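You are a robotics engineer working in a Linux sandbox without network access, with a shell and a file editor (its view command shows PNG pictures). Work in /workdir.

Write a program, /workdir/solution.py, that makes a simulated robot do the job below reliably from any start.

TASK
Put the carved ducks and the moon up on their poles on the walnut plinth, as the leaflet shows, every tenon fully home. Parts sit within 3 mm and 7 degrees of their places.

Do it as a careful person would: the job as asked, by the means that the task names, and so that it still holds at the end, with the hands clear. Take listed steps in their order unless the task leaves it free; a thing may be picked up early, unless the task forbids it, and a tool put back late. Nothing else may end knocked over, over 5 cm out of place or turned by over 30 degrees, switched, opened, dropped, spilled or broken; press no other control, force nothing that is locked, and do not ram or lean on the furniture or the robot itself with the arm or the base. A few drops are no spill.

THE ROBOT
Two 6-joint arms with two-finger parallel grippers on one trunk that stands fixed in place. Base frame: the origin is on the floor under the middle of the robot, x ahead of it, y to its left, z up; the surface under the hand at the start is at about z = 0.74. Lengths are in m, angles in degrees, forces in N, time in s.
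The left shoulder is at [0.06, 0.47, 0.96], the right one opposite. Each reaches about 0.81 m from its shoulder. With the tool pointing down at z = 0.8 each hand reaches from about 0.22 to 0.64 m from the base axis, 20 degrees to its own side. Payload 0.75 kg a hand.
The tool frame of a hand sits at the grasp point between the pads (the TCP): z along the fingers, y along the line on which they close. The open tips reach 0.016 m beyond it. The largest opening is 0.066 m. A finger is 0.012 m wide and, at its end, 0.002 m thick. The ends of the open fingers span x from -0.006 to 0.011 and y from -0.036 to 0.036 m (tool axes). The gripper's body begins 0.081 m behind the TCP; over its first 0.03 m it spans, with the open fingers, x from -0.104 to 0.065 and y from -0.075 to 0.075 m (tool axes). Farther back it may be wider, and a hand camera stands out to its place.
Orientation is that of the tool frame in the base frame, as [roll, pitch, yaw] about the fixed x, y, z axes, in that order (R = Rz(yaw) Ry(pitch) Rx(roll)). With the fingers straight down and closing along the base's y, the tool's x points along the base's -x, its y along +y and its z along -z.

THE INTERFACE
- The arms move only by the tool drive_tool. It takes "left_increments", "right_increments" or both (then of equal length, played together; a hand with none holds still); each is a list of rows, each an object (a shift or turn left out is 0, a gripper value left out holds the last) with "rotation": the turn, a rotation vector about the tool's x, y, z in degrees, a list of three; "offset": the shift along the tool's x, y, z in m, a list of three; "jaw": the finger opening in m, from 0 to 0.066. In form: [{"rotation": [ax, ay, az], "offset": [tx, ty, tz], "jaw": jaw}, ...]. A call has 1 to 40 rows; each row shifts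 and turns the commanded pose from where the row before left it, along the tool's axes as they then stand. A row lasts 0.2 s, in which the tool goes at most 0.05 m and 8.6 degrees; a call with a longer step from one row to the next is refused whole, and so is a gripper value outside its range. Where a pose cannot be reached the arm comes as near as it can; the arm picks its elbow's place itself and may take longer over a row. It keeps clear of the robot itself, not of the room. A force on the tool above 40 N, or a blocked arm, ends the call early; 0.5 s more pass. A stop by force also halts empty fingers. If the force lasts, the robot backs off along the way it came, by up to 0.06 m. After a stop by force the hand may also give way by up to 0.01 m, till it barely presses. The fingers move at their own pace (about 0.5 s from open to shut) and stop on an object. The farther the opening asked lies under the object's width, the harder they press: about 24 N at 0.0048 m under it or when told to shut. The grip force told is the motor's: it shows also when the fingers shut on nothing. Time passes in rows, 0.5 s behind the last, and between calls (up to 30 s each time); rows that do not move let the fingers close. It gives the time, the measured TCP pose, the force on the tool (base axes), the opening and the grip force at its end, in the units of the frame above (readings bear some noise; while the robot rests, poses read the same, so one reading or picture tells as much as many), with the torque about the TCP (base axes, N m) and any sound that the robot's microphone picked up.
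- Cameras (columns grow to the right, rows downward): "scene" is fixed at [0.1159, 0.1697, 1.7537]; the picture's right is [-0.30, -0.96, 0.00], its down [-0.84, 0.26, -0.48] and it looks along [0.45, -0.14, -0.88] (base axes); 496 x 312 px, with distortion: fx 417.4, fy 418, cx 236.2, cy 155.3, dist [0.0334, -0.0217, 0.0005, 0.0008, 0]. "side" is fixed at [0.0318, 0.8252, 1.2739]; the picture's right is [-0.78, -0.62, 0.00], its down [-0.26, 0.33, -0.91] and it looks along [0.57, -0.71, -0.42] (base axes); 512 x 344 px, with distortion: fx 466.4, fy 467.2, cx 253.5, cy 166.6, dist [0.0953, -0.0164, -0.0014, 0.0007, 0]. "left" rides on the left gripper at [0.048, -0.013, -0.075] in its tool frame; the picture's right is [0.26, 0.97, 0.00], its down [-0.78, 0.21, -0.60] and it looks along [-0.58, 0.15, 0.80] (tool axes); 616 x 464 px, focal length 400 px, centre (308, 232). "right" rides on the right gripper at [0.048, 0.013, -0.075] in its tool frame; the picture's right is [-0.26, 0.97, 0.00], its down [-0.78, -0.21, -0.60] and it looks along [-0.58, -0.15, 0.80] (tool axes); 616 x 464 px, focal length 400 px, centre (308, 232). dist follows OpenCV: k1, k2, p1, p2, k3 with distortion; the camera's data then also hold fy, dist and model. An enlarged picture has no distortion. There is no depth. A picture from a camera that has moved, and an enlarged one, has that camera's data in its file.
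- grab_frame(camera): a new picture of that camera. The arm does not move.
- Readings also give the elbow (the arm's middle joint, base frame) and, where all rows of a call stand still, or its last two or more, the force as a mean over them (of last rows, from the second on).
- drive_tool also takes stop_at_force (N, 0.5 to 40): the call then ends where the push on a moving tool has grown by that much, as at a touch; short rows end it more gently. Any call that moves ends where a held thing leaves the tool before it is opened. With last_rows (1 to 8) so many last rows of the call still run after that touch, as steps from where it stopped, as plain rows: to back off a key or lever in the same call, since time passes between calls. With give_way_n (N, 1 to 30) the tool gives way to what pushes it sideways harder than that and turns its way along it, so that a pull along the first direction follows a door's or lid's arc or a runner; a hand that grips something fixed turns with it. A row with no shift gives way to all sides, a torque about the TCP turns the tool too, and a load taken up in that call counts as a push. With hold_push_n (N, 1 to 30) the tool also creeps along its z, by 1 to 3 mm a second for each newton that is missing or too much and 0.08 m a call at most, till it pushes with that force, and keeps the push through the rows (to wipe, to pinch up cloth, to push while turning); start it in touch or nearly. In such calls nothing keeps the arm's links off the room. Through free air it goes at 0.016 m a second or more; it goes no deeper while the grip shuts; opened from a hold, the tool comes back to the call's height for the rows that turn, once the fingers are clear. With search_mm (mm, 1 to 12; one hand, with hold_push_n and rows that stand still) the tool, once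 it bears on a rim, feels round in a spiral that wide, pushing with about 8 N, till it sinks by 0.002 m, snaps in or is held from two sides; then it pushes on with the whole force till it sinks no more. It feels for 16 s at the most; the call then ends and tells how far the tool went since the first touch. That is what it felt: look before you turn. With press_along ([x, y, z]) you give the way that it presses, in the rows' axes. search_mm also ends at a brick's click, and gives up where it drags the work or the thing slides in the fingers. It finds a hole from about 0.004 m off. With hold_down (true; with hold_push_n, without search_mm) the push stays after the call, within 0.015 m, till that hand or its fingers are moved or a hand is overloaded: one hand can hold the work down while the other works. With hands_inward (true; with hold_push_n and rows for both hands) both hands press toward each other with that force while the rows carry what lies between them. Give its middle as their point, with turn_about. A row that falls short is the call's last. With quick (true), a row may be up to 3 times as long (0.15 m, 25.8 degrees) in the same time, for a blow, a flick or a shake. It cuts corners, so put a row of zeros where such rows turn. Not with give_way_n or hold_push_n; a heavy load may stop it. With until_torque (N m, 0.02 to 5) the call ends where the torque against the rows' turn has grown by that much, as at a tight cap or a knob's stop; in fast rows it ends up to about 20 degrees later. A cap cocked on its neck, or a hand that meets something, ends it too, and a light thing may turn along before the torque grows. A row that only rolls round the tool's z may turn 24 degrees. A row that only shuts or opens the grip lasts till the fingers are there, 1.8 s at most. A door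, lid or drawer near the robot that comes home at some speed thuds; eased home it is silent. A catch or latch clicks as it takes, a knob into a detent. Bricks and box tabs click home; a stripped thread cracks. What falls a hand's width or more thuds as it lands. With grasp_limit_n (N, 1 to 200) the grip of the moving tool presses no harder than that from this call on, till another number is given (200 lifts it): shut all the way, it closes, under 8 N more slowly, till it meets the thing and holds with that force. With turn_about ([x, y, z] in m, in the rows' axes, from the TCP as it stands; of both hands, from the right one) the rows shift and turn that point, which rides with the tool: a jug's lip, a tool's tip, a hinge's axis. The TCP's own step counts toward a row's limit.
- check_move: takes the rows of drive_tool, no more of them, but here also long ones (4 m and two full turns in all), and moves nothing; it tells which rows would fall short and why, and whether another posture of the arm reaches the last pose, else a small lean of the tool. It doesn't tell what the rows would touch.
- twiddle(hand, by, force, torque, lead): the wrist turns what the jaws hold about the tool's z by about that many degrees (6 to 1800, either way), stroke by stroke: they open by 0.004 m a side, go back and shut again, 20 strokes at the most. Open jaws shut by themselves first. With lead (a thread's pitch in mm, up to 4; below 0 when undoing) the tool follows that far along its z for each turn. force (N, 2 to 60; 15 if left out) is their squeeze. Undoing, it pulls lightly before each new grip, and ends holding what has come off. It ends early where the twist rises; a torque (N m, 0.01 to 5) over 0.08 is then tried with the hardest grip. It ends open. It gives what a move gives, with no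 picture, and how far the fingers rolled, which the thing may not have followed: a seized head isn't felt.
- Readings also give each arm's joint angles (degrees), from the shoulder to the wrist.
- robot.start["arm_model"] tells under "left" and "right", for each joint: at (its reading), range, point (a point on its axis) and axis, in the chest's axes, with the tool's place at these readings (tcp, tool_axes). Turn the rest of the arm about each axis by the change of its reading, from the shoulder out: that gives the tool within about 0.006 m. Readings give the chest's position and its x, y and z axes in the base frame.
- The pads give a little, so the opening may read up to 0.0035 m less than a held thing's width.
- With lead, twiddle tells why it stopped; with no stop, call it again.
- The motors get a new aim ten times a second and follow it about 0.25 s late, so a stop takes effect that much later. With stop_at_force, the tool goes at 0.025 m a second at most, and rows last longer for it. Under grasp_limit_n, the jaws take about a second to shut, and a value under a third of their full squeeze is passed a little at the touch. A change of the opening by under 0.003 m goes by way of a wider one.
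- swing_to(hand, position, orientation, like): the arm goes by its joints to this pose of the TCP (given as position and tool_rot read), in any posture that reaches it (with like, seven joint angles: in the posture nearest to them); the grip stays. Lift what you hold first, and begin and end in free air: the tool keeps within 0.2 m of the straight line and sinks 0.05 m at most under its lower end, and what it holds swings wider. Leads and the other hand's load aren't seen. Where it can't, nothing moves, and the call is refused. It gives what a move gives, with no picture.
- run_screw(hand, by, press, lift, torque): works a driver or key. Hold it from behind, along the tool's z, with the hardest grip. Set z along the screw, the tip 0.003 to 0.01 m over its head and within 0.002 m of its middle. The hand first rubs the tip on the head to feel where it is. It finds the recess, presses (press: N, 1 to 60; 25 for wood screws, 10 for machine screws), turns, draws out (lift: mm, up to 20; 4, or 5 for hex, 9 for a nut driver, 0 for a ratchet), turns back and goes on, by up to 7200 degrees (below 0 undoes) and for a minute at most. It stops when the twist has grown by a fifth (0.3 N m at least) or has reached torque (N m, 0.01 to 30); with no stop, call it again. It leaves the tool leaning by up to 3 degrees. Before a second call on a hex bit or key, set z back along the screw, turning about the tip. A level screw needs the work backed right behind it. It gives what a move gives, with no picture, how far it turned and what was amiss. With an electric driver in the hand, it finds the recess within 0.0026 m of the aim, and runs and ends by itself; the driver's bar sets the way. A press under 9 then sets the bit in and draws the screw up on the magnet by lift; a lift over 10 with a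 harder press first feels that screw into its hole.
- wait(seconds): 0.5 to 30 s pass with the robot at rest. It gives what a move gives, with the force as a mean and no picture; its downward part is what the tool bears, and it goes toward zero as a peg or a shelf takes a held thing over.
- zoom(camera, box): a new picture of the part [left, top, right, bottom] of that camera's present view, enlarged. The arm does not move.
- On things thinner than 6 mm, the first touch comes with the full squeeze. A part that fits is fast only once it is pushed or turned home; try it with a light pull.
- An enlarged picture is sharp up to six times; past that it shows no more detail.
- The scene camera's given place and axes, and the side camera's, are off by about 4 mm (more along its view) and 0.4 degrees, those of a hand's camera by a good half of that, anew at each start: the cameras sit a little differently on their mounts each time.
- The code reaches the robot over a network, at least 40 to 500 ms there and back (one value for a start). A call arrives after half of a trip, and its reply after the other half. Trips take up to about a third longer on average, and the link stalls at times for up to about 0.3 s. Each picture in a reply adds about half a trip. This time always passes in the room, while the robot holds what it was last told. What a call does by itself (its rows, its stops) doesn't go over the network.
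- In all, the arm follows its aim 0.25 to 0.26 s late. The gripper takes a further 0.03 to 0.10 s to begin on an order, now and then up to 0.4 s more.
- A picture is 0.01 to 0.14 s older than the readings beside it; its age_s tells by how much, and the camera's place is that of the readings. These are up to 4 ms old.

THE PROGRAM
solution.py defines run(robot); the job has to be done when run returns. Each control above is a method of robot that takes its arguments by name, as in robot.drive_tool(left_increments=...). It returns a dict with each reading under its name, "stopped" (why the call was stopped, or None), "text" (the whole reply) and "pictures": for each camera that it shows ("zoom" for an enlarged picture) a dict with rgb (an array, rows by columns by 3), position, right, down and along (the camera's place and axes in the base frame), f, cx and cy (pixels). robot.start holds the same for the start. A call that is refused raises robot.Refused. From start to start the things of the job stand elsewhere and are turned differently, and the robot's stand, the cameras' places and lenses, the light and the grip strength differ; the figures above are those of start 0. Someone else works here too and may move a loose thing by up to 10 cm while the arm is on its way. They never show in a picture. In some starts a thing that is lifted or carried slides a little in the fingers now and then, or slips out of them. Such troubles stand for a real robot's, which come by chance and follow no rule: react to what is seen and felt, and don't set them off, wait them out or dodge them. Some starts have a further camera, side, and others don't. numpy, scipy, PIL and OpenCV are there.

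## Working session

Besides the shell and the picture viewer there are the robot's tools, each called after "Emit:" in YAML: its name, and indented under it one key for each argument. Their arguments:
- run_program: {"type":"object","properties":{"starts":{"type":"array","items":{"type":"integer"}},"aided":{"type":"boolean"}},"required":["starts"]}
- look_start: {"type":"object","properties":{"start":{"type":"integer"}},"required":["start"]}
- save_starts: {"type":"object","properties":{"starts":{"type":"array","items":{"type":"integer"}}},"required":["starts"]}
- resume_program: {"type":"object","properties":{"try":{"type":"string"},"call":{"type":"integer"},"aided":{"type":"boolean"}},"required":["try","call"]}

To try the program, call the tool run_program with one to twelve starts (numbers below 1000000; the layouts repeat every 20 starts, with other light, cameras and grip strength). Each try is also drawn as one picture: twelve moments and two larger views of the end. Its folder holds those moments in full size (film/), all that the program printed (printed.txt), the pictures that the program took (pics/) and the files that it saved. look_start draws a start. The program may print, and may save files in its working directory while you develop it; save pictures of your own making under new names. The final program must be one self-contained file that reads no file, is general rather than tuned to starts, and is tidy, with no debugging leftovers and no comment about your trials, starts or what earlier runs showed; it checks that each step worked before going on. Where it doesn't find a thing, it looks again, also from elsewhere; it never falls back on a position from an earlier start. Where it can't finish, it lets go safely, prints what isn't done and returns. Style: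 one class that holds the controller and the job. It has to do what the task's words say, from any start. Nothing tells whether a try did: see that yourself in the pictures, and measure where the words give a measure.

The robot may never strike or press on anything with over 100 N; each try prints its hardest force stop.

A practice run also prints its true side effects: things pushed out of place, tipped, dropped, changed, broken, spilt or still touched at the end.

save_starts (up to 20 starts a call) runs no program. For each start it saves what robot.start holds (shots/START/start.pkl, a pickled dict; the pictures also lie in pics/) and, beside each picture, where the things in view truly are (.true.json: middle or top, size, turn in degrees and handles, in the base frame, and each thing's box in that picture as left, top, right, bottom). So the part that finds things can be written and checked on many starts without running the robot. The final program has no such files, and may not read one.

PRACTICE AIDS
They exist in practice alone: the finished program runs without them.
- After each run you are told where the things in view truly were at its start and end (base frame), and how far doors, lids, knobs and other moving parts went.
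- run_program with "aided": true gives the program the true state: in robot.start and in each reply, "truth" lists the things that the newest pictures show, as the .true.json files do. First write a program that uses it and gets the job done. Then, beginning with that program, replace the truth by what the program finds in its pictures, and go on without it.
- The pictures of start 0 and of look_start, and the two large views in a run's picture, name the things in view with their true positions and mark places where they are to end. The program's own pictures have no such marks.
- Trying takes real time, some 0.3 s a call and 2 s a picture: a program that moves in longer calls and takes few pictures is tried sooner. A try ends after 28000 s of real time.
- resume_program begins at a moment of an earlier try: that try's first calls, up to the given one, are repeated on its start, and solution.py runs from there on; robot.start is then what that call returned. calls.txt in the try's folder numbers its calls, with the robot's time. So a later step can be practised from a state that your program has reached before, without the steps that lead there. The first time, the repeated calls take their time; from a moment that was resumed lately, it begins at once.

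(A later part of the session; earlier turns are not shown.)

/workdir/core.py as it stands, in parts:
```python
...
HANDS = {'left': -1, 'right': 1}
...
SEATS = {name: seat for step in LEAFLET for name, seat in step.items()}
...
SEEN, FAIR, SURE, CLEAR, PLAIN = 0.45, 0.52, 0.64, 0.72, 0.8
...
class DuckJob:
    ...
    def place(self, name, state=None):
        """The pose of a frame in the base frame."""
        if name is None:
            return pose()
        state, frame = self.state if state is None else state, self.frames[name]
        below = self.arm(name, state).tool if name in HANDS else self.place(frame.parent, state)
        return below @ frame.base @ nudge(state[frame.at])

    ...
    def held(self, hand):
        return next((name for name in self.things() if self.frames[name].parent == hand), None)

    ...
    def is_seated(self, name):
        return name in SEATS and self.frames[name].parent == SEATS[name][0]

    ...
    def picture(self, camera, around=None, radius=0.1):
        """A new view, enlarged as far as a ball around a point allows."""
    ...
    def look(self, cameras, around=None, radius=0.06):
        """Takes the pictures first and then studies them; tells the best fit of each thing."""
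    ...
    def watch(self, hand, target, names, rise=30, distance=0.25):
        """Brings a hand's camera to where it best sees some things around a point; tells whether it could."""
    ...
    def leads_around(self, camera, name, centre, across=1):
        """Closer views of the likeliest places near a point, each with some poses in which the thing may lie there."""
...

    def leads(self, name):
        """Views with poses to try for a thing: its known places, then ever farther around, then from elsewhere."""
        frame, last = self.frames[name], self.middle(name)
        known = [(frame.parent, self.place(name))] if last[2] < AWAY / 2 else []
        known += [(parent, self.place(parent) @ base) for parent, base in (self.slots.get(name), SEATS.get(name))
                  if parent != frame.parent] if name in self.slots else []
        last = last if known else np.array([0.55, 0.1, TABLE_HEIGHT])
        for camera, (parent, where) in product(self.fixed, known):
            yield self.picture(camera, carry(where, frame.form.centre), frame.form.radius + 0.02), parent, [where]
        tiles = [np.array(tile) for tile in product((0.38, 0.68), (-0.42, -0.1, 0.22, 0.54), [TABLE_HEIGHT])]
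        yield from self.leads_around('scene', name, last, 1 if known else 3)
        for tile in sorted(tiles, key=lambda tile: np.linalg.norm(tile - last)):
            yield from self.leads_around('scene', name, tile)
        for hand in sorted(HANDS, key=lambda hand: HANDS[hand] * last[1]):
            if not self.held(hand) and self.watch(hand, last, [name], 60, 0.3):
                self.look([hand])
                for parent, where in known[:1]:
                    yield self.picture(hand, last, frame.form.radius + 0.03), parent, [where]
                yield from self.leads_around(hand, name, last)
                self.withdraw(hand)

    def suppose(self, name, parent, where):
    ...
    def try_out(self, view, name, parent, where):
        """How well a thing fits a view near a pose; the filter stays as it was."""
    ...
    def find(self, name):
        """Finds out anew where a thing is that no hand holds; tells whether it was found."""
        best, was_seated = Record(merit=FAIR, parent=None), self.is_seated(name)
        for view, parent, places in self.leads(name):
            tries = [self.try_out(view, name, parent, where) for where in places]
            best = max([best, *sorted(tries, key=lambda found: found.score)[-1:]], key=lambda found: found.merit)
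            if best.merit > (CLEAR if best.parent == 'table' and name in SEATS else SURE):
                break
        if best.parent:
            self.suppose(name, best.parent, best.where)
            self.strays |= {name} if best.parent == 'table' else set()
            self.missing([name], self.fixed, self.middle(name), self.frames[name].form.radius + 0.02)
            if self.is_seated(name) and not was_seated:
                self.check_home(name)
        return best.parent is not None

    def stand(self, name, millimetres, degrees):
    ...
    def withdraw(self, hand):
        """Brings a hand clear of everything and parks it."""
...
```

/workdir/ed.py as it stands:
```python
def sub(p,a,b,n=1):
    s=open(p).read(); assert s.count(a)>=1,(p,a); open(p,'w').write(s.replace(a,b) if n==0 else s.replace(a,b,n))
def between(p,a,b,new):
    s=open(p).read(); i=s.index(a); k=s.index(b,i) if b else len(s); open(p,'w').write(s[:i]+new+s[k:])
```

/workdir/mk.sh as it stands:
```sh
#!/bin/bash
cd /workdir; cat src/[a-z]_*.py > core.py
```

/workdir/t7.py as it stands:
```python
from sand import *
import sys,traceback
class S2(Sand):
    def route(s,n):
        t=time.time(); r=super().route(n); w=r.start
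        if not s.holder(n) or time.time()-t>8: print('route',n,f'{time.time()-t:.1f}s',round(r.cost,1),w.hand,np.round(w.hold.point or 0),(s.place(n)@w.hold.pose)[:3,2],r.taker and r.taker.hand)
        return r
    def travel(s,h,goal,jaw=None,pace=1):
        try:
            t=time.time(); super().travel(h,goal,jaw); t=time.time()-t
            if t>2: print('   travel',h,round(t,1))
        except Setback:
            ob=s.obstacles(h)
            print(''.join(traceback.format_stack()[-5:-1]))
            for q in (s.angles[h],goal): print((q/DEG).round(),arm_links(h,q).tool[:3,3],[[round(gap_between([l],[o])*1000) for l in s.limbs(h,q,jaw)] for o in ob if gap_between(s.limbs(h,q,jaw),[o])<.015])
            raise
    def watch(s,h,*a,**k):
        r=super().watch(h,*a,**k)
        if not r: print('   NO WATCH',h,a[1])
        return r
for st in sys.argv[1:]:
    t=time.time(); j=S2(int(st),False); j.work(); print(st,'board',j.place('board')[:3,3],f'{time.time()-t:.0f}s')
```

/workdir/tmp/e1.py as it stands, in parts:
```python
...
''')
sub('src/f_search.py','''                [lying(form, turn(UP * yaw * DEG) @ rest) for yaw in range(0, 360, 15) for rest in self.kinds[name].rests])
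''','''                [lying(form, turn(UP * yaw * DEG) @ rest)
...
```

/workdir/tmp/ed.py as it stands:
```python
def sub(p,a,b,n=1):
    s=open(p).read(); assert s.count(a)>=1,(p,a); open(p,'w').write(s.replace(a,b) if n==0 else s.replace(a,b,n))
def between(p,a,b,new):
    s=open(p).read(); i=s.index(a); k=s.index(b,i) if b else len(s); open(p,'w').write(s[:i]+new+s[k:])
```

```bash
cd /workdir; ls tmp | head; mkdir -p tmp/src_031 && cp src/* tmp/src_031/; python3 - <<'E'
from ed import *
p='src/f_search.py'
sub(p,'''    def leads(self, name):
''','''    def visits(self, name, point, rise):
        """The idle hands in turn, each brought to where its camera sees a point."""
        for hand in sorted(HANDS, key=lambda hand: HANDS[hand] * point[1]):
            if not self.held(hand) and self.watch(hand, point, [name], rise, 0.3):
                self.look([hand])
                yield hand
                self.withdraw(hand)

    def leads(self, name):
''')
sub(p,'''        tiles = [np.array(tile)''','''        for hand in self.visits(name, last, 25) if self.is_seated(name) else ():
            yield self.picture(hand, last, frame.form.radius + 0.03), frame.parent, [self.place(name)]
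        tiles = [np.array(tile)''')
sub(p,'''        for hand in sorted(HANDS, key=lambda hand: HANDS[hand] * last[1]):
            if not self.held(hand) and self.watch(hand, last, [name], 60, 0.3):
                self.look([hand])
                for parent, where in known[:1]:
                    yield self.picture(hand, last, frame.form.radius + 0.03), parent, [where]
                yield from self.leads_around(hand, name, last)
                self.withdraw(hand)
''','''        for hand in self.visits(name, last, 60):
            for parent, where in known[:1]:
                yield self.picture(hand, last, frame.form.radius + 0.03), parent, [where]
            yield from self.leads_around(hand, name, last)
''')
sub(p,'''        best, was_seated = Record(merit=FAIR, parent=None), self.is_seated(name)
        for view, parent, places in self.leads(name):
            tries = [self.try_out(view, name, parent, where) for where in places]
            best = max([best, *sorted(tries, key=lambda found: found.score)[-1:]], key=lambda found: found.merit)
            if best.merit > (CLEAR if best.parent == 'table' and name in SEATS else SURE):
                break
        if best.parent:
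''','''        def surplus(found):
            """A part that seems to lie loose has to fit better than one in its slot or seat."""
            return found.merit - (CLEAR if found.parent == 'table' and name in SEATS else SURE)

        finds, was_seated = [], self.is_seated(name)
        for view, parent, places in self.leads(name):
            tries = sorted((self.try_out(view, name, parent, where) for where in places), key=lambda found: found.score)
            finds += [found for found in tries[-1:] if found.merit > FAIR]
            if finds and surplus(finds[-1]) > 0:
                break
        if finds:
            best = max(finds, key=surplus)
''')
sub(p,"        return best.parent is not None\n","        return bool(finds)\n")
E
./mk.sh; cp core.py solution.py; awk 'length>120' core.py; python3 -m pyflakes core.py 2>&1 | head; time python3 t7.py 5 | tail -22
```

```text
a.png
b.png
ed.py
grip.pkl
hull.py
o0.txt
p1.txt
p2.txt
src_016
src_019
python3.13: No module named pyflakes
route middle pole 2.2s 1.7 left [ 0.  0. 70.] [-0.    0.71 -0.71] None
route longest pole 1.6s 1.7 left [ 0.  0. 88.] [-0.    0.5  -0.87] None
route long pole 1.2s 0.9 left [ 0.  0. 43.] [ 0.   -0.5  -0.87] None
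route pale body 1.6s 8.5 right [ 3  0 14] [ 0.   -0.26 -0.97] left
route moon 0.4s 1.8 left [ 0  0 23] [ 0.   -0.71 -0.71] None
route walnut body 1.4s 6.5 right [22  0 14] [-0.    0.26 -0.97] left
route short pole 1.2s 1.1 left [ 0.  0. 27.] [ 0.   -0.5  -0.87] None
route shortest pole 1.3s 1.5 left [ 0.  0. 35.] [-0.   -0.5  -0.87] None
route black body 2.0s 8.7 right [ 3  0 14] [-0.   -0.5  -0.87] left
route cherry body 1.2s 9.1 right [22  0 14] [ 0.  0. -1.] left
route pale head 1.5s 7.5 right [-1.  0. 40.] [-0.    0.71 -0.71] left
route cherry head 1.3s 6.6 right [-1.  0. 40.] [-0.   -0.26 -0.97] left
route walnut head 1.2s 6.5 right [-1.  0. 40.] [-0.   -0.26 -0.97] left
route black head 1.2s 7.4 right [-1.  0. 40.] [ 0.    0.26 -0.97] left
All parts are home.
5 board [ 0.55 -0.15  0.74] 37s
real	0m37.781s
user	0m40.260s
sys	0m0.076s
```

```bash
cd /workdir; python3 - <<'E'
from ed import *
p='src/f_search.py'
sub(p,'''            self.strays |= {name} if best.parent == 'table' else set()
''','''            self.strays |= {name} if best.parent == 'table' else set()
            if view.camera in HANDS:
                self.withdraw(view.camera)
''')
E
./mk.sh; cp core.py solution.py; sed -n '/    def visits/,/    def suppose/p;/    def find/,/    def stand/p' solution.py; python3 -c "import solution"; mkdir -p tmp/src_032; cp src/* tmp/src_032/; sync
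```

```text
    def visits(self, name, point, rise):
        """The idle hands in turn, each brought to where its camera sees a point."""
        for hand in sorted(HANDS, key=lambda hand: HANDS[hand] * point[1]):
            if not self.held(hand) and self.watch(hand, point, [name], rise, 0.3):
                self.look([hand])
                yield hand
                self.withdraw(hand)

    def leads(self, name):
        """Views with poses to try for a thing: its known places, then ever farther around, then from elsewhere."""
        frame, last = self.frames[name], self.middle(name)
        known = [(frame.parent, self.place(name))] if last[2] < AWAY / 2 else []
        known += [(parent, self.place(parent) @ base) for parent, base in (self.slots.get(name), SEATS.get(name))
                  if parent != frame.parent] if name in self.slots else []
        last = last if known else np.array([0.55, 0.1, TABLE_HEIGHT])
        for camera, (parent, where) in product(self.fixed, known):
            yield self.picture(camera, carry(where, frame.form.centre), frame.form.radius + 0.02), parent, [where]
        for hand in self.visits(name, last, 25) if self.is_seated(name) else ():
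            yield self.picture(hand, last, frame.form.radius + 0.03), frame.parent, [self.place(name)]
        tiles = [np.array(tile) for tile in product((0.38, 0.68), (-0.42, -0.1, 0.22, 0.54), [TABLE_HEIGHT])]
        yield from self.leads_around('scene', name, last, 1 if known else 3)
        for tile in sorted(tiles, key=lambda tile: np.linalg.norm(tile - last)):
            yield from self.leads_around('scene', name, tile)
        for hand in self.visits(name, last, 60):
            for parent, where in known[:1]:
                yield self.picture(hand, last, frame.form.radius + 0.03), parent, [where]
            yield from self.leads_around(hand, name, last)

    def suppose(self, name, parent, where):
    def find(self, name):
        """Finds out anew where a thing is that no hand holds; tells whether it was found."""
        def surplus(found):
            """A part that seems to lie loose has to fit better than one in its slot or seat."""
            return found.merit - (CLEAR if found.parent == 'table' and name in SEATS else SURE)

        finds, was_seated = [], self.is_seated(name)
        for view, parent, places in self.leads(name):
            tries = sorted((self.try_out(view, name, parent, where) for where in places), key=lambda found: found.score)
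            finds += [found for found in tries[-1:] if found.merit > FAIR]
            if finds and surplus(finds[-1]) > 0:
                break
        if finds:
            best = max(finds, key=surplus)
            self.suppose(name, best.parent, best.where)
            self.strays |= {name} if best.parent == 'table' else set()
            if view.camera in HANDS:
                self.withdraw(view.camera)
            self.missing([name], self.fixed, self.middle(name), self.frames[name].form.radius + 0.02)
            if self.is_seated(name) and not was_seated:
                self.check_home(name)
        return bool(finds)

    def stand(self, name, millimetres, degrees):
```

Emit:
run_program:
  starts: [90,91,92,93,94,95,96,97,98,99,100,101]

```text
start 90: the program ran to its end; ended at 1473 s after 1072 calls; force stops 0; side effects: none; picture: runs/032_start90/film.png
truly, at the start (base frame, m): walnut plinth middle [0.541, 0.129, 0.758], turned -92.0 degrees; shortest pole middle [0.527, 0.348, 0.787], turned -85.0 degrees; cherry duck body middle [0.587, -0.11, 0.767], turned -90.0 degrees; cherry duck head middle [0.523, -0.216, 0.781], turned -90.0 degrees; short pole middle [0.517, 0.478, 0.8], turned -85.0 degrees; black duck body middle [0.459, -0.11, 0.767], turned -90.0 degrees; black duck head middle [0.651, -0.216, 0.781], turned -90.0 degrees; middle pole middle [0.522, 0.413, 0.812], turned -85.0 degrees; pale duck body middle [0.523, -0.11, 0.767], turned -90.0 degrees; pale duck head middle [0.459, -0.216, 0.781], turned -90.0 degrees; long pole middle [0.616, 0.486, 0.825], turned -85.0 degrees; walnut duck body middle [0.651, -0.11, 0.767], turned -90.0 degrees; walnut duck head middle [0.587, -0.216, 0.781], turned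 -90.0 degrees; longest pole middle [0.622, 0.421, 0.837], turned -85.0 degrees; gilded moon middle [0.627, 0.356, 0.789], turned -85.0 degrees; green t-shirt middle [0.608, -0.36, 0.784]
truly, at the end (base frame, m): walnut plinth middle [0.54, 0.129, 0.758], turned -92.0 degrees; shortest pole middle [0.514, 0.201, 0.799], turned -2.0 degrees; cherry duck body middle [0.514, 0.21, 0.84], turned -92.0 degrees; cherry duck head middle [0.513, 0.171, 0.868], turned -92.0 degrees; short pole middle [0.509, 0.058, 0.812], turned -2.0 degrees; black duck body middle [0.508, 0.049, 0.865], turned 88.0 degrees; black duck head middle [0.51, 0.088, 0.893], turned 88.0 degrees; middle pole middle [0.572, 0.012, 0.824], turned 178.0 degrees; pale duck body middle [0.572, 0.004, 0.89], turned 88.0 degrees; pale duck head middle [0.573, 0.043, 0.918], turned 88.0 degrees; long pole middle [0.579, 0.242, 0.837], turned -92.0 degrees; walnut duck body middle [0.58, 0.251, 0.915], turned -92.0 degrees; walnut duck head middle [0.578, 0.212, 0.943], turned -92.0 degrees; longest pole middle [0.575, 0.128, 0.849], turned -92.0 degrees; gilded moon middle [0.575, 0.127, 0.946], turned -92.0 degrees; blue duster middle [0.484, 0.624, 0.755]
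All parts are home.

start 91: the program ran to its end; ended at 1648 s after 1036 calls; force stops 0; side effects: none; picture: runs/032_start91/film.png
truly, at the start (base frame, m): walnut plinth middle [0.526, 0.126, 0.758], turned -92.0 degrees; shortest pole middle [0.514, 0.355, 0.787], turned -94.0 degrees; cherry duck body middle [0.587, -0.11, 0.767], turned -90.0 degrees; cherry duck head middle [0.523, -0.216, 0.781], turned -90.0 degrees; short pole middle [0.524, 0.484, 0.8], turned -94.0 degrees; black duck body middle [0.459, -0.11, 0.767], turned -90.0 degrees; black duck head middle [0.651, -0.216, 0.781], turned -90.0 degrees; middle pole middle [0.519, 0.419, 0.812], turned -94.0 degrees; pale duck body middle [0.523, -0.11, 0.767], turned -90.0 degrees; pale duck head middle [0.459, -0.216, 0.781], turned -90.0 degrees; long pole middle [0.623, 0.477, 0.825], turned -94.0 degrees; walnut duck body middle [0.651, -0.11, 0.767], turned -90.0 degrees; walnut duck head middle [0.587, -0.216, 0.781], turned -90.0 degrees; longest pole middle [0.618, 0.412, 0.837], turned -94.0 degrees; gilded moon middle [0.614, 0.347, 0.789], turned -94.0 degrees; green t-shirt middle [0.608, -0.36, 0.784]
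truly, at the end (base frame, m): walnut plinth middle [0.526, 0.126, 0.758], turned -92.0 degrees; shortest pole middle [0.501, 0.199, 0.799], turned -2.0 degrees; cherry duck body middle [0.501, 0.208, 0.84], turned -91.0 degrees; cherry duck head middle [0.5, 0.169, 0.868], turned -92.0 degrees; short pole middle [0.495, 0.055, 0.812], turned -2.0 degrees; black duck body middle [0.494, 0.046, 0.865], turned 88.0 degrees; black duck head middle [0.496, 0.085, 0.893], turned 87.0 degrees; middle pole middle [0.557, 0.009, 0.824], turned 178.0 degrees; pale duck body middle [0.556, 0.001, 0.89], turned 88.0 degrees; pale duck head middle [0.558, 0.04, 0.918], turned 88.0 degrees; long pole middle [0.566, 0.239, 0.837], turned -92.0 degrees; walnut duck body middle [0.567, 0.247, 0.915], turned -92.0 degrees; walnut duck head middle [0.565, 0.208, 0.943], turned -92.0 degrees; longest pole middle [0.562, 0.124, 0.849], turned 178.0 degrees; gilded moon middle [0.562, 0.124, 0.946], turned -92.0 degrees; blue duster middle [0.484, 0.624, 0.755]
All parts are home.

start 92: the program ran to its end; ended at 1464 s after 1075 calls; force stops 0; side effects: none; picture: runs/032_start92/film.png
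truly, at the start (base frame, m): walnut plinth middle [0.55, 0.13, 0.758], turned -90.0 degrees; shortest pole middle [0.517, 0.355, 0.787], turned -95.0 degrees; cherry duck body middle [0.587, -0.11, 0.767], turned -90.0 degrees; cherry duck head middle [0.523, -0.215, 0.781], turned -90.0 degrees; short pole middle [0.529, 0.485, 0.8], turned -95.0 degrees; black duck body middle [0.459, -0.11, 0.767], turned -90.0 degrees; black duck head middle [0.651, -0.215, 0.781], turned -90.0 degrees; middle pole middle [0.523, 0.42, 0.812], turned -95.0 degrees; pale duck body middle [0.523, -0.11, 0.767], turned -90.0 degrees; pale duck head middle [0.459, -0.215, 0.781], turned -90.0 degrees; long pole middle [0.628, 0.475, 0.825], turned -95.0 degrees; walnut duck body middle [0.651, -0.11, 0.767], turned -90.0 degrees; walnut duck head middle [0.587, -0.215, 0.781], turned -90.0 degrees; longest pole middle [0.622, 0.411, 0.837], turned -95.0 degrees; gilded moon middle [0.616, 0.346, 0.789], turned -95.0 degrees; duck board middle [0.555, -0.155, 0.751], turned -90.0 degrees
truly, at the end (base frame, m): walnut plinth middle [0.55, 0.13, 0.758], turned -90.0 degrees; shortest pole middle [0.521, 0.202, 0.799], turned -1.0 degrees; cherry duck body middle [0.521, 0.21, 0.84], turned -91.0 degrees; cherry duck head middle [0.521, 0.171, 0.868], turned -91.0 degrees; short pole middle [0.521, 0.058, 0.812], turned 0.0 degrees; black duck body middle [0.521, 0.05, 0.865], turned 91.0 degrees; black duck head middle [0.521, 0.089, 0.893], turned 90.0 degrees; middle pole middle [0.585, 0.015, 0.824], turned -180.0 degrees; pale duck body middle [0.585, 0.006, 0.89], turned 90.0 degrees; pale duck head middle [0.585, 0.045, 0.918], turned 90.0 degrees; long pole middle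 [0.585, 0.245, 0.837], turned 180.0 degrees; walnut duck body middle [0.585, 0.253, 0.915], turned -90.0 degrees; walnut duck head middle [0.585, 0.214, 0.943], turned -90.0 degrees; longest pole middle [0.585, 0.13, 0.849], turned -90.0 degrees; gilded moon middle [0.585, 0.13, 0.946], turned -90.0 degrees; blue duster middle [0.483, 0.624, 0.755]
All parts are home.

start 93: the program ran to its end; ended at 1623 s after 1082 calls; force stops 0; side effects: none; picture: runs/032_start93/film.png
truly, at the start (base frame, m): walnut plinth middle [0.53, 0.126, 0.758], turned -83.0 degrees; shortest pole middle [0.51, 0.345, 0.787], turned -90.0 degrees; cherry duck body middle [0.587, -0.11, 0.767], turned -90.0 degrees; cherry duck head middle [0.523, -0.216, 0.781], turned -90.0 degrees; short pole middle [0.51, 0.475, 0.8], turned -90.0 degrees; black duck body middle [0.459, -0.11, 0.767], turned -90.0 degrees; black duck head middle [0.651, -0.216, 0.781], turned -90.0 degrees; middle pole middle [0.51, 0.41, 0.812], turned -90.0 degrees; pale duck body middle [0.523, -0.11, 0.767], turned -90.0 degrees; pale duck head middle [0.459, -0.216, 0.781], turned -90.0 degrees; long pole middle [0.61, 0.475, 0.825], turned -90.0 degrees; walnut duck body middle [0.651, -0.11, 0.767], turned -90.0 degrees; walnut duck head middle [0.587, -0.216, 0.781], turned -90.0 degrees; longest pole middle [0.61, 0.41, 0.837], turned -90.0 degrees; gilded moon middle [0.61, 0.345, 0.789], turned -90.0 degrees; duck board middle [0.555, -0.155, 0.751], turned -90.0 degrees
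truly, at the end (base frame, m): walnut plinth middle [0.53, 0.126, 0.758], turned -83.0 degrees; shortest pole middle [0.493, 0.194, 0.799], turned 7.0 degrees; cherry duck body middle [0.492, 0.203, 0.84], turned -84.0 degrees; cherry duck head middle [0.496, 0.164, 0.868], turned -83.0 degrees; short pole middle [0.51, 0.051, 0.812], turned 7.0 degrees; black duck body middle [0.511, 0.043, 0.865], turned 97.0 degrees; black duck head middle [0.506, 0.082, 0.893], turned 97.0 degrees; middle pole middle [0.578, 0.016, 0.824], turned -83.0 degrees; pale duck body middle [0.579, 0.008, 0.89], turned 96.0 degrees; pale duck head middle [0.575, 0.047, 0.918], turned 96.0 degrees; long pole middle [0.552, 0.245, 0.837], turned -173.0 degrees; walnut duck body middle [0.55, 0.253, 0.915], turned -83.0 degrees; walnut duck head middle [0.555, 0.214, 0.943], turned -83.0 degrees; longest pole middle [0.565, 0.131, 0.849], turned -83.0 degrees; gilded moon middle [0.564, 0.131, 0.946], turned -83.0 degrees; blue duster middle [0.484, 0.624, 0.755]
All parts are home.

start 94: the program ran to its end; ended at 1826 s after 1302 calls; force stops 0; side effects: none; picture: runs/032_start94/film.png
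truly, at the start (base frame, m): walnut plinth middle [0.536, 0.133, 0.758], turned -93.0 degrees; shortest pole middle [0.516, 0.348, 0.787], turned -87.0 degrees; cherry duck body middle [0.587, -0.11, 0.767], turned -90.0 degrees; cherry duck head middle [0.523, -0.215, 0.781], turned -90.0 degrees; short pole middle [0.509, 0.478, 0.8], turned -87.0 degrees; black duck body middle [0.459, -0.11, 0.767], turned -90.0 degrees; black duck head middle [0.651, -0.215, 0.781], turned -90.0 degrees; middle pole middle [0.512, 0.413, 0.812], turned -87.0 degrees; pale duck body middle [0.523, -0.11, 0.767], turned -90.0 degrees; pale duck head middle [0.459, -0.215, 0.781], turned -90.0 degrees; long pole middle [0.609, 0.483, 0.825], turned -87.0 degrees; walnut duck body middle [0.651, -0.11, 0.767], turned -90.0 degrees; walnut duck head middle [0.587, -0.215, 0.781], turned -90.0 degrees; longest pole middle [0.612, 0.419, 0.837], turned -87.0 degrees; gilded moon middle [0.616, 0.354, 0.789], turned -87.0 degrees; duck board middle [0.555, -0.155, 0.751], turned -90.0 degrees
truly, at the end (base frame, m): walnut plinth middle [0.537, 0.133, 0.758], turned -93.0 degrees; shortest pole middle [0.512, 0.207, 0.799], turned -3.0 degrees; cherry duck body middle [0.512, 0.215, 0.84], turned -93.0 degrees; cherry duck head middle [0.51, 0.177, 0.868], turned -93.0 degrees; short pole middle [0.503, 0.063, 0.812], turned -4.0 degrees; black duck body middle [0.503, 0.054, 0.865], turned 87.0 degrees; black duck head middle [0.505, 0.093, 0.893], turned 87.0 degrees; middle pole middle [0.565, 0.016, 0.824], turned 177.0 degrees; pale duck body middle [0.564, 0.008, 0.89], turned 87.0 degrees; pale duck head middle [0.566, 0.047, 0.918], turned 87.0 degrees; long pole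 middle [0.578, 0.246, 0.837], turned -94.0 degrees; walnut duck body middle [0.579, 0.255, 0.915], turned -94.0 degrees; walnut duck head middle [0.577, 0.216, 0.943], turned -94.0 degrees; longest pole middle [0.572, 0.131, 0.849], turned -93.0 degrees; gilded moon middle [0.572, 0.131, 0.946], turned -93.0 degrees; blue duster middle [0.483, 0.624, 0.755]
Setback: the walnut body is not where it was.
Setback: the walnut head did not go into its seat.
All parts are home.

start 95: the program ran to its end; ended at 1743 s after 1109 calls; force stops 0; side effects: none; picture: runs/032_start95/film.png
truly, at the start (base frame, m): walnut plinth middle [0.536, 0.133, 0.758], turned -91.0 degrees; shortest pole middle [0.506, 0.357, 0.787], turned -98.0 degrees; cherry duck body middle [0.587, -0.11, 0.767], turned -90.0 degrees; cherry duck head middle [0.523, -0.216, 0.781], turned -90.0 degrees; short pole middle [0.524, 0.486, 0.8], turned -98.0 degrees; black duck body middle [0.459, -0.11, 0.767], turned -90.0 degrees; black duck head middle [0.651, -0.216, 0.781], turned -90.0 degrees; middle pole middle [0.515, 0.421, 0.812], turned -98.0 degrees; pale duck body middle [0.523, -0.11, 0.767], turned -90.0 degrees; pale duck head middle [0.459, -0.216, 0.781], turned -90.0 degrees; long pole middle [0.623, 0.472, 0.825], turned -98.0 degrees; walnut duck body middle [0.651, -0.11, 0.767], turned -90.0 degrees; walnut duck head middle [0.587, -0.216, 0.781], turned -90.0 degrees; longest pole middle [0.614, 0.407, 0.837], turned -98.0 degrees; gilded moon middle [0.605, 0.343, 0.789], turned -98.0 degrees; green t-shirt middle [0.608, -0.36, 0.784]
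truly, at the end (base frame, m): walnut plinth middle [0.536, 0.133, 0.758], turned -91.0 degrees; shortest pole middle [0.509, 0.206, 0.799], turned -1.0 degrees; cherry duck body middle [0.509, 0.214, 0.84], turned -91.0 degrees; cherry duck head middle [0.508, 0.175, 0.868], turned -91.0 degrees; short pole middle [0.505, 0.061, 0.812], turned -1.0 degrees; black duck body middle [0.505, 0.053, 0.865], turned 89.0 degrees; black duck head middle [0.506, 0.092, 0.893], turned 89.0 degrees; middle pole middle [0.569, 0.017, 0.824], turned 179.0 degrees; pale duck body middle [0.569, 0.008, 0.89], turned 89.0 degrees; pale duck head middle [0.569, 0.047, 0.918], turned 89.0 degrees; long pole middle [0.574, 0.247, 0.837], turned 179.0 degrees; walnut duck body middle [0.574, 0.256, 0.915], turned -91.0 degrees; walnut duck head middle [0.573, 0.217, 0.943], turned -91.0 degrees; longest pole middle [0.571, 0.132, 0.849], turned 179.0 degrees; gilded moon middle [0.571, 0.132, 0.946], turned -91.0 degrees; blue duster middle [0.484, 0.624, 0.755]
All parts are home.

start 96: the program ran to its end; ended at 1802 s after 1358 calls; force stops 0; side effects: none; picture: runs/032_start96/film.png
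truly, at the start (base frame, m): walnut plinth middle [0.55, 0.13, 0.758], turned -90.0 degrees; shortest pole middle [0.518, 0.349, 0.787], turned -89.0 degrees; cherry duck body middle [0.587, -0.11, 0.767], turned -90.0 degrees; cherry duck head middle [0.523, -0.216, 0.781], turned -90.0 degrees; short pole middle [0.516, 0.479, 0.8], turned -89.0 degrees; black duck body middle [0.459, -0.11, 0.767], turned -90.0 degrees; black duck head middle [0.651, -0.216, 0.781], turned -90.0 degrees; middle pole middle [0.517, 0.414, 0.812], turned -89.0 degrees; pale duck body middle [0.523, -0.11, 0.767], turned -90.0 degrees; pale duck head middle [0.459, -0.216, 0.781], turned -90.0 degrees; long pole middle [0.616, 0.481, 0.825], turned -89.0 degrees; walnut duck body middle [0.651, -0.11, 0.767], turned -90.0 degrees; walnut duck head middle [0.587, -0.216, 0.781], turned -90.0 degrees; longest pole middle [0.617, 0.416, 0.837], turned -89.0 degrees; gilded moon middle [0.618, 0.351, 0.789], turned -89.0 degrees; duck board middle [0.555, -0.155, 0.751], turned -90.0 degrees
truly, at the end (base frame, m): walnut plinth middle [0.55, 0.13, 0.758], turned -90.0 degrees; shortest pole middle [0.521, 0.202, 0.799], turned 0.0 degrees; cherry duck body middle [0.521, 0.211, 0.84], turned -90.0 degrees; cherry duck head middle [0.521, 0.172, 0.868], turned -90.0 degrees; short pole middle [0.521, 0.058, 0.812], turned 0.0 degrees; black duck body middle [0.521, 0.049, 0.865], turned 88.0 degrees; black duck head middle [0.522, 0.088, 0.893], turned 90.0 degrees; middle pole middle [0.585, 0.015, 0.824], turned -180.0 degrees; pale duck body middle [0.586, 0.007, 0.89], turned 90.0 degrees; pale duck head middle [0.585, 0.046, 0.918], turned 91.0 degrees; long pole middle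 [0.585, 0.245, 0.837], turned -90.0 degrees; walnut duck body middle [0.586, 0.253, 0.915], turned -90.0 degrees; walnut duck head middle [0.585, 0.214, 0.943], turned -90.0 degrees; longest pole middle [0.585, 0.13, 0.849], turned -180.0 degrees; gilded moon middle [0.585, 0.13, 0.946], turned -89.0 degrees; blue duster middle [0.484, 0.624, 0.755]
Setback: the black body slipped out of the fingers.
Setback: the cherry head did not go into its seat.
All parts are home.

start 97: the program ran to its end; ended at 1931 s after 1111 calls; force stops 0; side effects: none; picture: runs/032_start97/film.png
truly, at the start (base frame, m): walnut plinth middle [0.55, 0.132, 0.758], turned -98.0 degrees; shortest pole middle [0.51, 0.345, 0.787], turned -90.0 degrees; cherry duck body middle [0.587, -0.11, 0.767], turned -90.0 degrees; cherry duck head middle [0.523, -0.215, 0.781], turned -90.0 degrees; short pole middle [0.51, 0.475, 0.8], turned -90.0 degrees; black duck body middle [0.459, -0.11, 0.767], turned -90.0 degrees; black duck head middle [0.651, -0.215, 0.781], turned -90.0 degrees; middle pole middle [0.51, 0.41, 0.812], turned -90.0 degrees; pale duck body middle [0.523, -0.11, 0.767], turned -90.0 degrees; pale duck head middle [0.459, -0.215, 0.781], turned -90.0 degrees; long pole middle [0.61, 0.475, 0.825], turned -90.0 degrees; walnut duck body middle [0.651, -0.11, 0.767], turned -90.0 degrees; walnut duck head middle [0.587, -0.215, 0.781], turned -90.0 degrees; longest pole middle [0.61, 0.41, 0.837], turned -90.0 degrees; gilded moon middle [0.61, 0.345, 0.789], turned -90.0 degrees; duck board middle [0.555, -0.155, 0.751], turned -90.0 degrees
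truly, at the end (base frame, m): walnut plinth middle [0.55, 0.132, 0.758], turned -98.0 degrees; shortest pole middle [0.531, 0.207, 0.799], turned -8.0 degrees; cherry duck body middle [0.532, 0.216, 0.84], turned -98.0 degrees; cherry duck head middle [0.527, 0.177, 0.868], turned -98.0 degrees; short pole middle [0.512, 0.064, 0.812], turned -8.0 degrees; black duck body middle [0.511, 0.056, 0.865], turned 82.0 degrees; black duck head middle [0.516, 0.094, 0.893], turned 82.0 degrees; middle pole middle [0.569, 0.013, 0.824], turned 172.0 degrees; pale duck body middle [0.568, 0.005, 0.89], turned 82.0 degrees; pale duck head middle [0.574, 0.043, 0.918], turned 82.0 degrees; long pole middle [0.6, 0.241, 0.837], turned -98.0 degrees; walnut duck body middle [0.601, 0.249, 0.915], turned -97.0 degrees; walnut duck head middle [0.597, 0.211, 0.943], turned -97.0 degrees; longest pole middle [0.584, 0.127, 0.849], turned -97.0 degrees; gilded moon middle [0.585, 0.127, 0.946], turned -98.0 degrees; blue duster middle [0.483, 0.624, 0.755]
Setback: the pale body slipped out of the fingers.
All parts are home.

start 98: the program ran to its end; ended at 1517 s after 1046 calls; force stops 0; side effects: none; picture: runs/032_start98/film.png
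truly, at the start (base frame, m): walnut plinth middle [0.529, 0.128, 0.758], turned -90.0 degrees; shortest pole middle [0.51, 0.361, 0.787], turned -95.0 degrees; cherry duck body middle [0.587, -0.11, 0.767], turned -90.0 degrees; cherry duck head middle [0.523, -0.216, 0.781], turned -90.0 degrees; short pole middle [0.522, 0.49, 0.8], turned -95.0 degrees; black duck body middle [0.459, -0.11, 0.767], turned -90.0 degrees; black duck head middle [0.651, -0.216, 0.781], turned -90.0 degrees; middle pole middle [0.516, 0.426, 0.812], turned -95.0 degrees; pale duck body middle [0.523, -0.11, 0.767], turned -90.0 degrees; pale duck head middle [0.459, -0.216, 0.781], turned -90.0 degrees; long pole middle [0.622, 0.481, 0.825], turned -95.0 degrees; walnut duck body middle [0.651, -0.11, 0.767], turned -90.0 degrees; walnut duck head middle [0.587, -0.216, 0.781], turned -90.0 degrees; longest pole middle [0.616, 0.417, 0.837], turned -95.0 degrees; gilded moon middle [0.61, 0.352, 0.789], turned -95.0 degrees; duck board middle [0.555, -0.155, 0.751], turned -90.0 degrees
truly, at the end (base frame, m): walnut plinth middle [0.529, 0.128, 0.758], turned -90.0 degrees; shortest pole middle [0.499, 0.2, 0.799], turned 0.0 degrees; cherry duck body middle [0.499, 0.209, 0.84], turned -90.0 degrees; cherry duck head middle [0.499, 0.17, 0.868], turned -90.0 degrees; short pole middle [0.5, 0.056, 0.812], turned 0.0 degrees; black duck body middle [0.5, 0.048, 0.865], turned 87.0 degrees; black duck head middle [0.501, 0.087, 0.893], turned 90.0 degrees; middle pole middle [0.565, 0.013, 0.824], turned -180.0 degrees; pale duck body middle [0.564, 0.005, 0.89], turned 90.0 degrees; pale duck head middle [0.564, 0.044, 0.918], turned 90.0 degrees; long pole middle [0.563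, 0.244, 0.837], turned -180.0 degrees; walnut duck body middle [0.563, 0.252, 0.915], turned -90.0 degrees; walnut duck head middle [0.564, 0.213, 0.943], turned -90.0 degrees; longest pole middle [0.564, 0.128, 0.849], turned -180.0 degrees; gilded moon middle [0.564, 0.128, 0.946], turned -90.0 degrees; blue duster middle [0.484, 0.624, 0.755]
All parts are home.

start 99: the program ran to its end; ended at 2170 s after 1172 calls; force stops 0; side effects: none; picture: runs/032_start99/film.png
truly, at the start (base frame, m): walnut plinth middle [0.526, 0.132, 0.758], turned -98.0 degrees; shortest pole middle [0.523, 0.352, 0.787], turned -94.0 degrees; cherry duck body middle [0.587, -0.11, 0.767], turned -90.0 degrees; cherry duck head middle [0.523, -0.216, 0.781], turned -90.0 degrees; short pole middle [0.532, 0.481, 0.8], turned -94.0 degrees; black duck body middle [0.459, -0.11, 0.767], turned -90.0 degrees; black duck head middle [0.651, -0.216, 0.781], turned -90.0 degrees; middle pole middle [0.528, 0.416, 0.812], turned -94.0 degrees; pale duck body middle [0.523, -0.11, 0.767], turned -90.0 degrees; pale duck head middle [0.459, -0.216, 0.781], turned -90.0 degrees; long pole middle [0.632, 0.474, 0.825], turned -94.0 degrees; walnut duck body middle [0.651, -0.11, 0.767], turned -90.0 degrees; walnut duck head middle [0.587, -0.216, 0.781], turned -90.0 degrees; longest pole middle [0.627, 0.41, 0.837], turned -94.0 degrees; gilded moon middle [0.623, 0.345, 0.789], turned -94.0 degrees; duck board middle [0.555, -0.155, 0.751], turned -90.0 degrees
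truly, at the end (base frame, m): walnut plinth middle [0.526, 0.132, 0.758], turned -98.0 degrees; shortest pole middle [0.507, 0.208, 0.799], turned -8.0 degrees; cherry duck body middle [0.509, 0.216, 0.84], turned -98.0 degrees; cherry duck head middle [0.503, 0.178, 0.868], turned -98.0 degrees; short pole middle [0.487, 0.065, 0.812], turned -8.0 degrees; black duck body middle [0.486, 0.056, 0.865], turned 82.0 degrees; black duck head middle [0.492, 0.095, 0.893], turned 82.0 degrees; middle pole middle [0.545, 0.014, 0.824], turned 172.0 degrees; pale duck body middle [0.544, 0.005, 0.89], turned 82.0 degrees; pale duck head middle [0.55, 0.043, 0.918], turned 82.0 degrees; long pole middle [0.576, 0.241, 0.837], turned -98.0 degrees; walnut duck body middle [0.578, 0.25, 0.915], turned -99.0 degrees; walnut duck head middle [0.572, 0.211, 0.943], turned -99.0 degrees; longest pole middle [0.561, 0.127, 0.849], turned -98.0 degrees; gilded moon middle [0.56, 0.128, 0.946], turned -98.0 degrees; blue duster middle [0.484, 0.624, 0.755]
All parts are home.

start 100: the program ran to its end; ended at 1501 s after 1048 calls; force stops 0; side effects: none; picture: runs/032_start100/film.png
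truly, at the start (base frame, m): walnut plinth middle [0.546, 0.125, 0.758], turned -84.0 degrees; shortest pole middle [0.51, 0.345, 0.787], turned -90.0 degrees; cherry duck body middle [0.587, -0.11, 0.767], turned -90.0 degrees; cherry duck head middle [0.523, -0.215, 0.781], turned -90.0 degrees; short pole middle [0.51, 0.475, 0.8], turned -90.0 degrees; black duck body middle [0.459, -0.11, 0.767], turned -90.0 degrees; black duck head middle [0.651, -0.215, 0.781], turned -90.0 degrees; middle pole middle [0.51, 0.41, 0.812], turned -90.0 degrees; pale duck body middle [0.523, -0.11, 0.767], turned -90.0 degrees; pale duck head middle [0.459, -0.215, 0.781], turned -90.0 degrees; long pole middle [0.61, 0.475, 0.825], turned -90.0 degrees; walnut duck body middle [0.651, -0.11, 0.767], turned -90.0 degrees; walnut duck head middle [0.587, -0.215, 0.781], turned -90.0 degrees; longest pole middle [0.61, 0.41, 0.837], turned -90.0 degrees; gilded moon middle [0.61, 0.345, 0.789], turned -90.0 degrees; duck board middle [0.555, -0.155, 0.751], turned -90.0 degrees
truly, at the end (base frame, m): walnut plinth middle [0.546, 0.125, 0.758], turned -84.0 degrees; shortest pole middle [0.509, 0.194, 0.799], turned 6.0 degrees; cherry duck body middle [0.508, 0.202, 0.84], turned -84.0 degrees; cherry duck head middle [0.512, 0.164, 0.868], turned -85.0 degrees; short pole middle [0.523, 0.05, 0.812], turned 6.0 degrees; black duck body middle [0.524, 0.042, 0.865], turned 93.0 degrees; black duck head middle [0.521, 0.081, 0.893], turned 95.0 degrees; middle pole middle [0.592, 0.014, 0.824], turned -84.0 degrees; pale duck body middle [0.592, 0.006, 0.89], turned 95.0 degrees; pale duck head middle [0.589, 0.044, 0.918], turned 95.0 degrees; long pole middle [0.569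, 0.243, 0.837], turned -84.0 degrees; walnut duck body middle [0.568, 0.251, 0.915], turned -84.0 degrees; walnut duck head middle [0.572, 0.213, 0.943], turned -84.0 degrees; longest pole middle [0.58, 0.129, 0.849], turned -174.0 degrees; gilded moon middle [0.581, 0.129, 0.946], turned -85.0 degrees; blue duster middle [0.483, 0.624, 0.755]
All parts are home.

start 101: the program ran to its end; ended at 694 s after 565 calls; force stops 0; side effects: none; picture: runs/032_start101/film.png
truly, at the start (base frame, m): walnut plinth middle [0.55, 0.13, 0.758], turned -90.0 degrees; shortest pole middle [0.521, 0.36, 0.787], turned -85.0 degrees; cherry duck body middle [0.587, -0.11, 0.767], turned -90.0 degrees; cherry duck head middle [0.523, -0.216, 0.781], turned -90.0 degrees; short pole middle [0.509, 0.489, 0.8], turned -85.0 degrees; black duck body middle [0.459, -0.11, 0.767], turned -90.0 degrees; black duck head middle [0.651, -0.216, 0.781], turned -90.0 degrees; middle pole middle [0.515, 0.424, 0.812], turned -85.0 degrees; pale duck body middle [0.523, -0.11, 0.767], turned -90.0 degrees; pale duck head middle [0.459, -0.216, 0.781], turned -90.0 degrees; long pole middle [0.609, 0.498, 0.825], turned -85.0 degrees; walnut duck body middle [0.651, -0.11, 0.767], turned -90.0 degrees; walnut duck head middle [0.587, -0.216, 0.781], turned -90.0 degrees; longest pole middle [0.615, 0.433, 0.837], turned -85.0 degrees; gilded moon middle [0.62, 0.369, 0.789], turned -85.0 degrees; green t-shirt middle [0.608, -0.36, 0.784]
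truly, at the end (base frame, m): walnut plinth middle [0.55, 0.13, 0.758], turned -90.0 degrees; shortest pole middle [0.519, 0.36, 0.787], turned -85.0 degrees; cherry duck body middle [0.575, -0.114, 0.767], turned -91.0 degrees; cherry duck head middle [0.51, -0.218, 0.781], turned -91.0 degrees; short pole middle [0.508, 0.49, 0.8], turned -85.0 degrees; black duck body middle [0.447, -0.112, 0.767], turned -91.0 degrees; black duck head middle [0.639, -0.219, 0.781], turned -85.0 degrees; middle pole middle [0.585, 0.015, 0.824], turned 180.0 degrees; pale duck body middle [0.585, 0.006, 0.89], turned 90.0 degrees; pale duck head middle [0.446, -0.217, 0.781], turned -91.0 degrees; long pole middle [0.585, 0.245, 0.837], turned -90.0 degrees; walnut duck body middle [0.56, -0.282, 0.768], turned 161.0 degrees; walnut duck head middle [0.574, -0.218, 0.781], turned -91.0 degrees; longest pole middle [0.585, 0.13, 0.849], turned -180.0 degrees; gilded moon middle [0.585, 0.13, 0.946], turned -90.0 degrees; blue duster middle [0.484, 0.624, 0.755]
Setback: the walnut body slipped out of the fingers.
Setback: the walnut body lies where the fingers cannot get at it.
Setback: the walnut body lies where the fingers cannot get at it.
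Setback: the walnut body lies where the fingers cannot get at it.
Setback: the walnut body lies where the fingers cannot get at it.
Setback: the walnut body lies where the fingers cannot get at it.
Setback: the walnut body lies where the fingers cannot get at it.
Stopping: all tries with the walnut body failed.
Not done: walnut body, short pole, shortest pole, black body, cherry body, pale head, cherry head, walnut head, black head.
```

View /workdir/runs/032_start101/film.png

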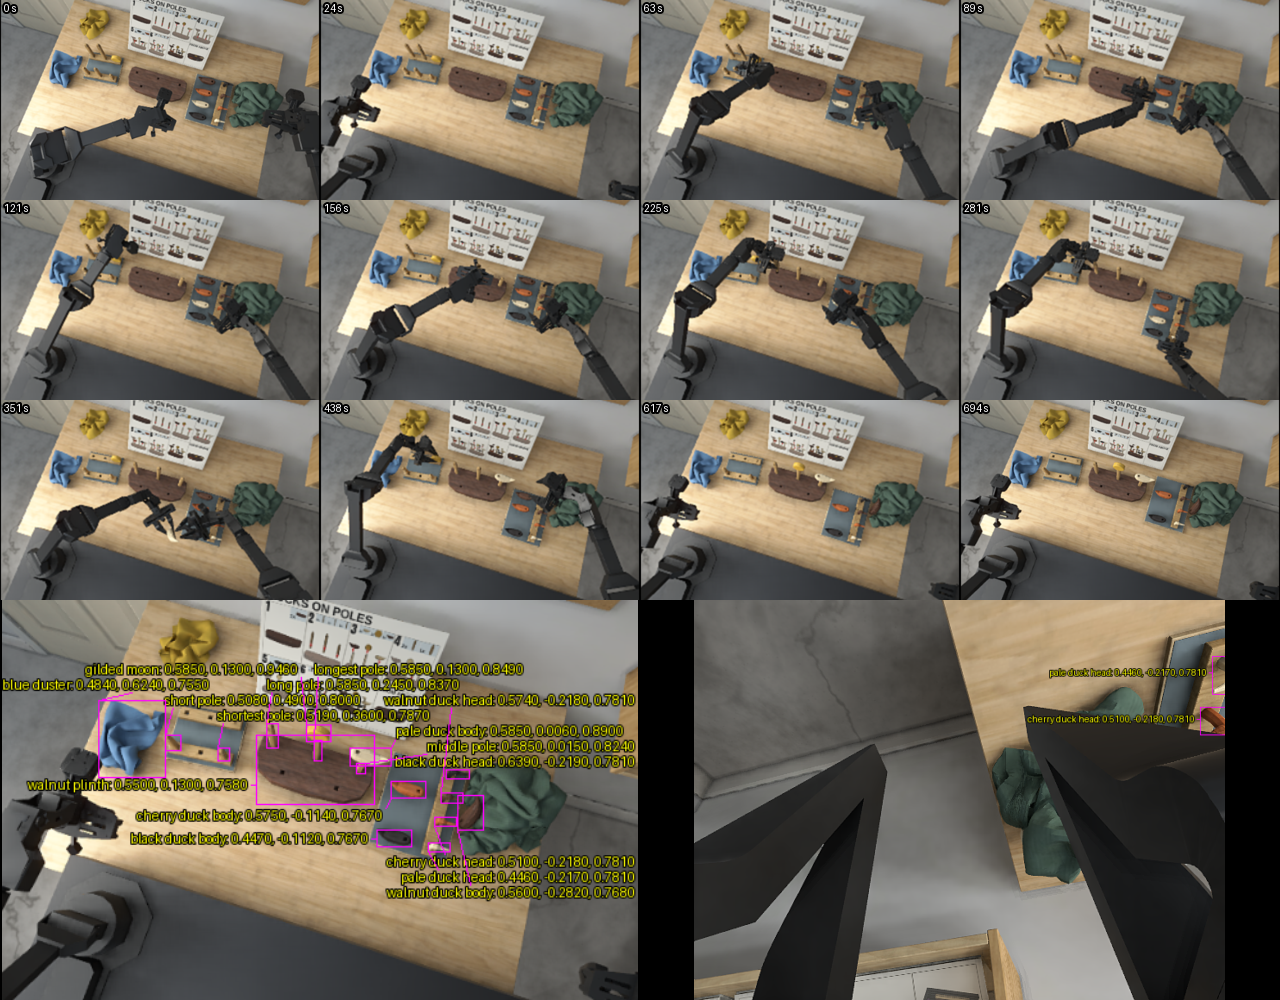

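```bash
cd /workdir; cp solution.py tmp/solution_032.py; sync; ls runs/032_start101 runs/032_start101/film; ls runs/032_start101/pics | tail -40 | tr '\n' ' '; tail -50 runs/032_start101/calls.txt | cut -c1-150
```

```text
runs/032_start101:
calls.txt
film
film.png
pics
printed.txt
solution.py

runs/032_start101/film:
00_0s.png
01_24s.png
02_63s.png
03_89s.png
04_121s.png
05_156s.png
06_225s.png
07_281s.png
08_351s.png
09_438s.png
10_617s.png
11_694s.png
559_zoom.json 559_zoom.png 562_zoom.json 562_zoom.png 565_zoom.json 565_zoom.png 566_zoom.json 566_zoom.png 567_zoom.json 567_zoom.png 569_zoom.json 569_zoom.png 570_zoom.json 570_zoom.png 571_zoom.json 571_zoom.png 574_zoom.json 574_zoom.png 575_zoom.json 575_zoom.png 576_zoom.json 576_zoom.png 578_zoom.json 578_zoom.png 579_zoom.json 579_zoom.png 580_zoom.json 580_zoom.png 584_zoom.json 584_zoom.png 585_zoom.json 585_zoom.png 591_zoom.json 591_zoom.png 595_zoom.json 595_zoom.png 610_zoom.json 610_zoom.png 611_zoom.json 611_zoom.png 516 637.0 s zoom
517 638.2 s drive_tool
518 639.0 s drive_tool
519 639.1 s zoom
520 639.2 s zoom
521 640.4 s zoom
522 641.9 s wait
523 642.0 s zoom
524 642.2 s zoom
525 643.5 s zoom
526 644.7 s drive_tool
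527 645.5 s drive_tool
528 645.6 s zoom
529 645.8 s zoom
530 646.5 s zoom
531 647.8 s wait
532 647.9 s zoom
533 648.1 s zoom
534 648.8 s zoom
535 649.9 s drive_tool
536 650.7 s drive_tool
537 650.8 s zoom
538 651.0 s zoom
539 655.8 s drive_tool
540 657.0 s drive_tool
541 660.6 s drive_tool
542 661.4 s drive_tool
543 662.2 s drive_tool
544 662.3 s zoom
545 664.5 s drive_tool
546 665.3 s drive_tool
547 666.1 s drive_tool
548 666.2 s zoom
549 668.5 s drive_tool
550 669.7 s drive_tool
551 671.3 s drive_tool
552 672.9 s drive_tool
553 674.5 s drive_tool
554 675.4 s drive_tool
555 676.9 s drive_tool
556 680.9 s drive_tool
557 681.7 s drive_tool
558 682.7 s drive_tool
559 684.4 s drive_tool
560 685.2 s drive_tool
561 686.1 s drive_tool
562 686.2 s zoom
563 686.4 s zoom
564 688.7 s drive_tool
565 693.8 s drive_tool
```

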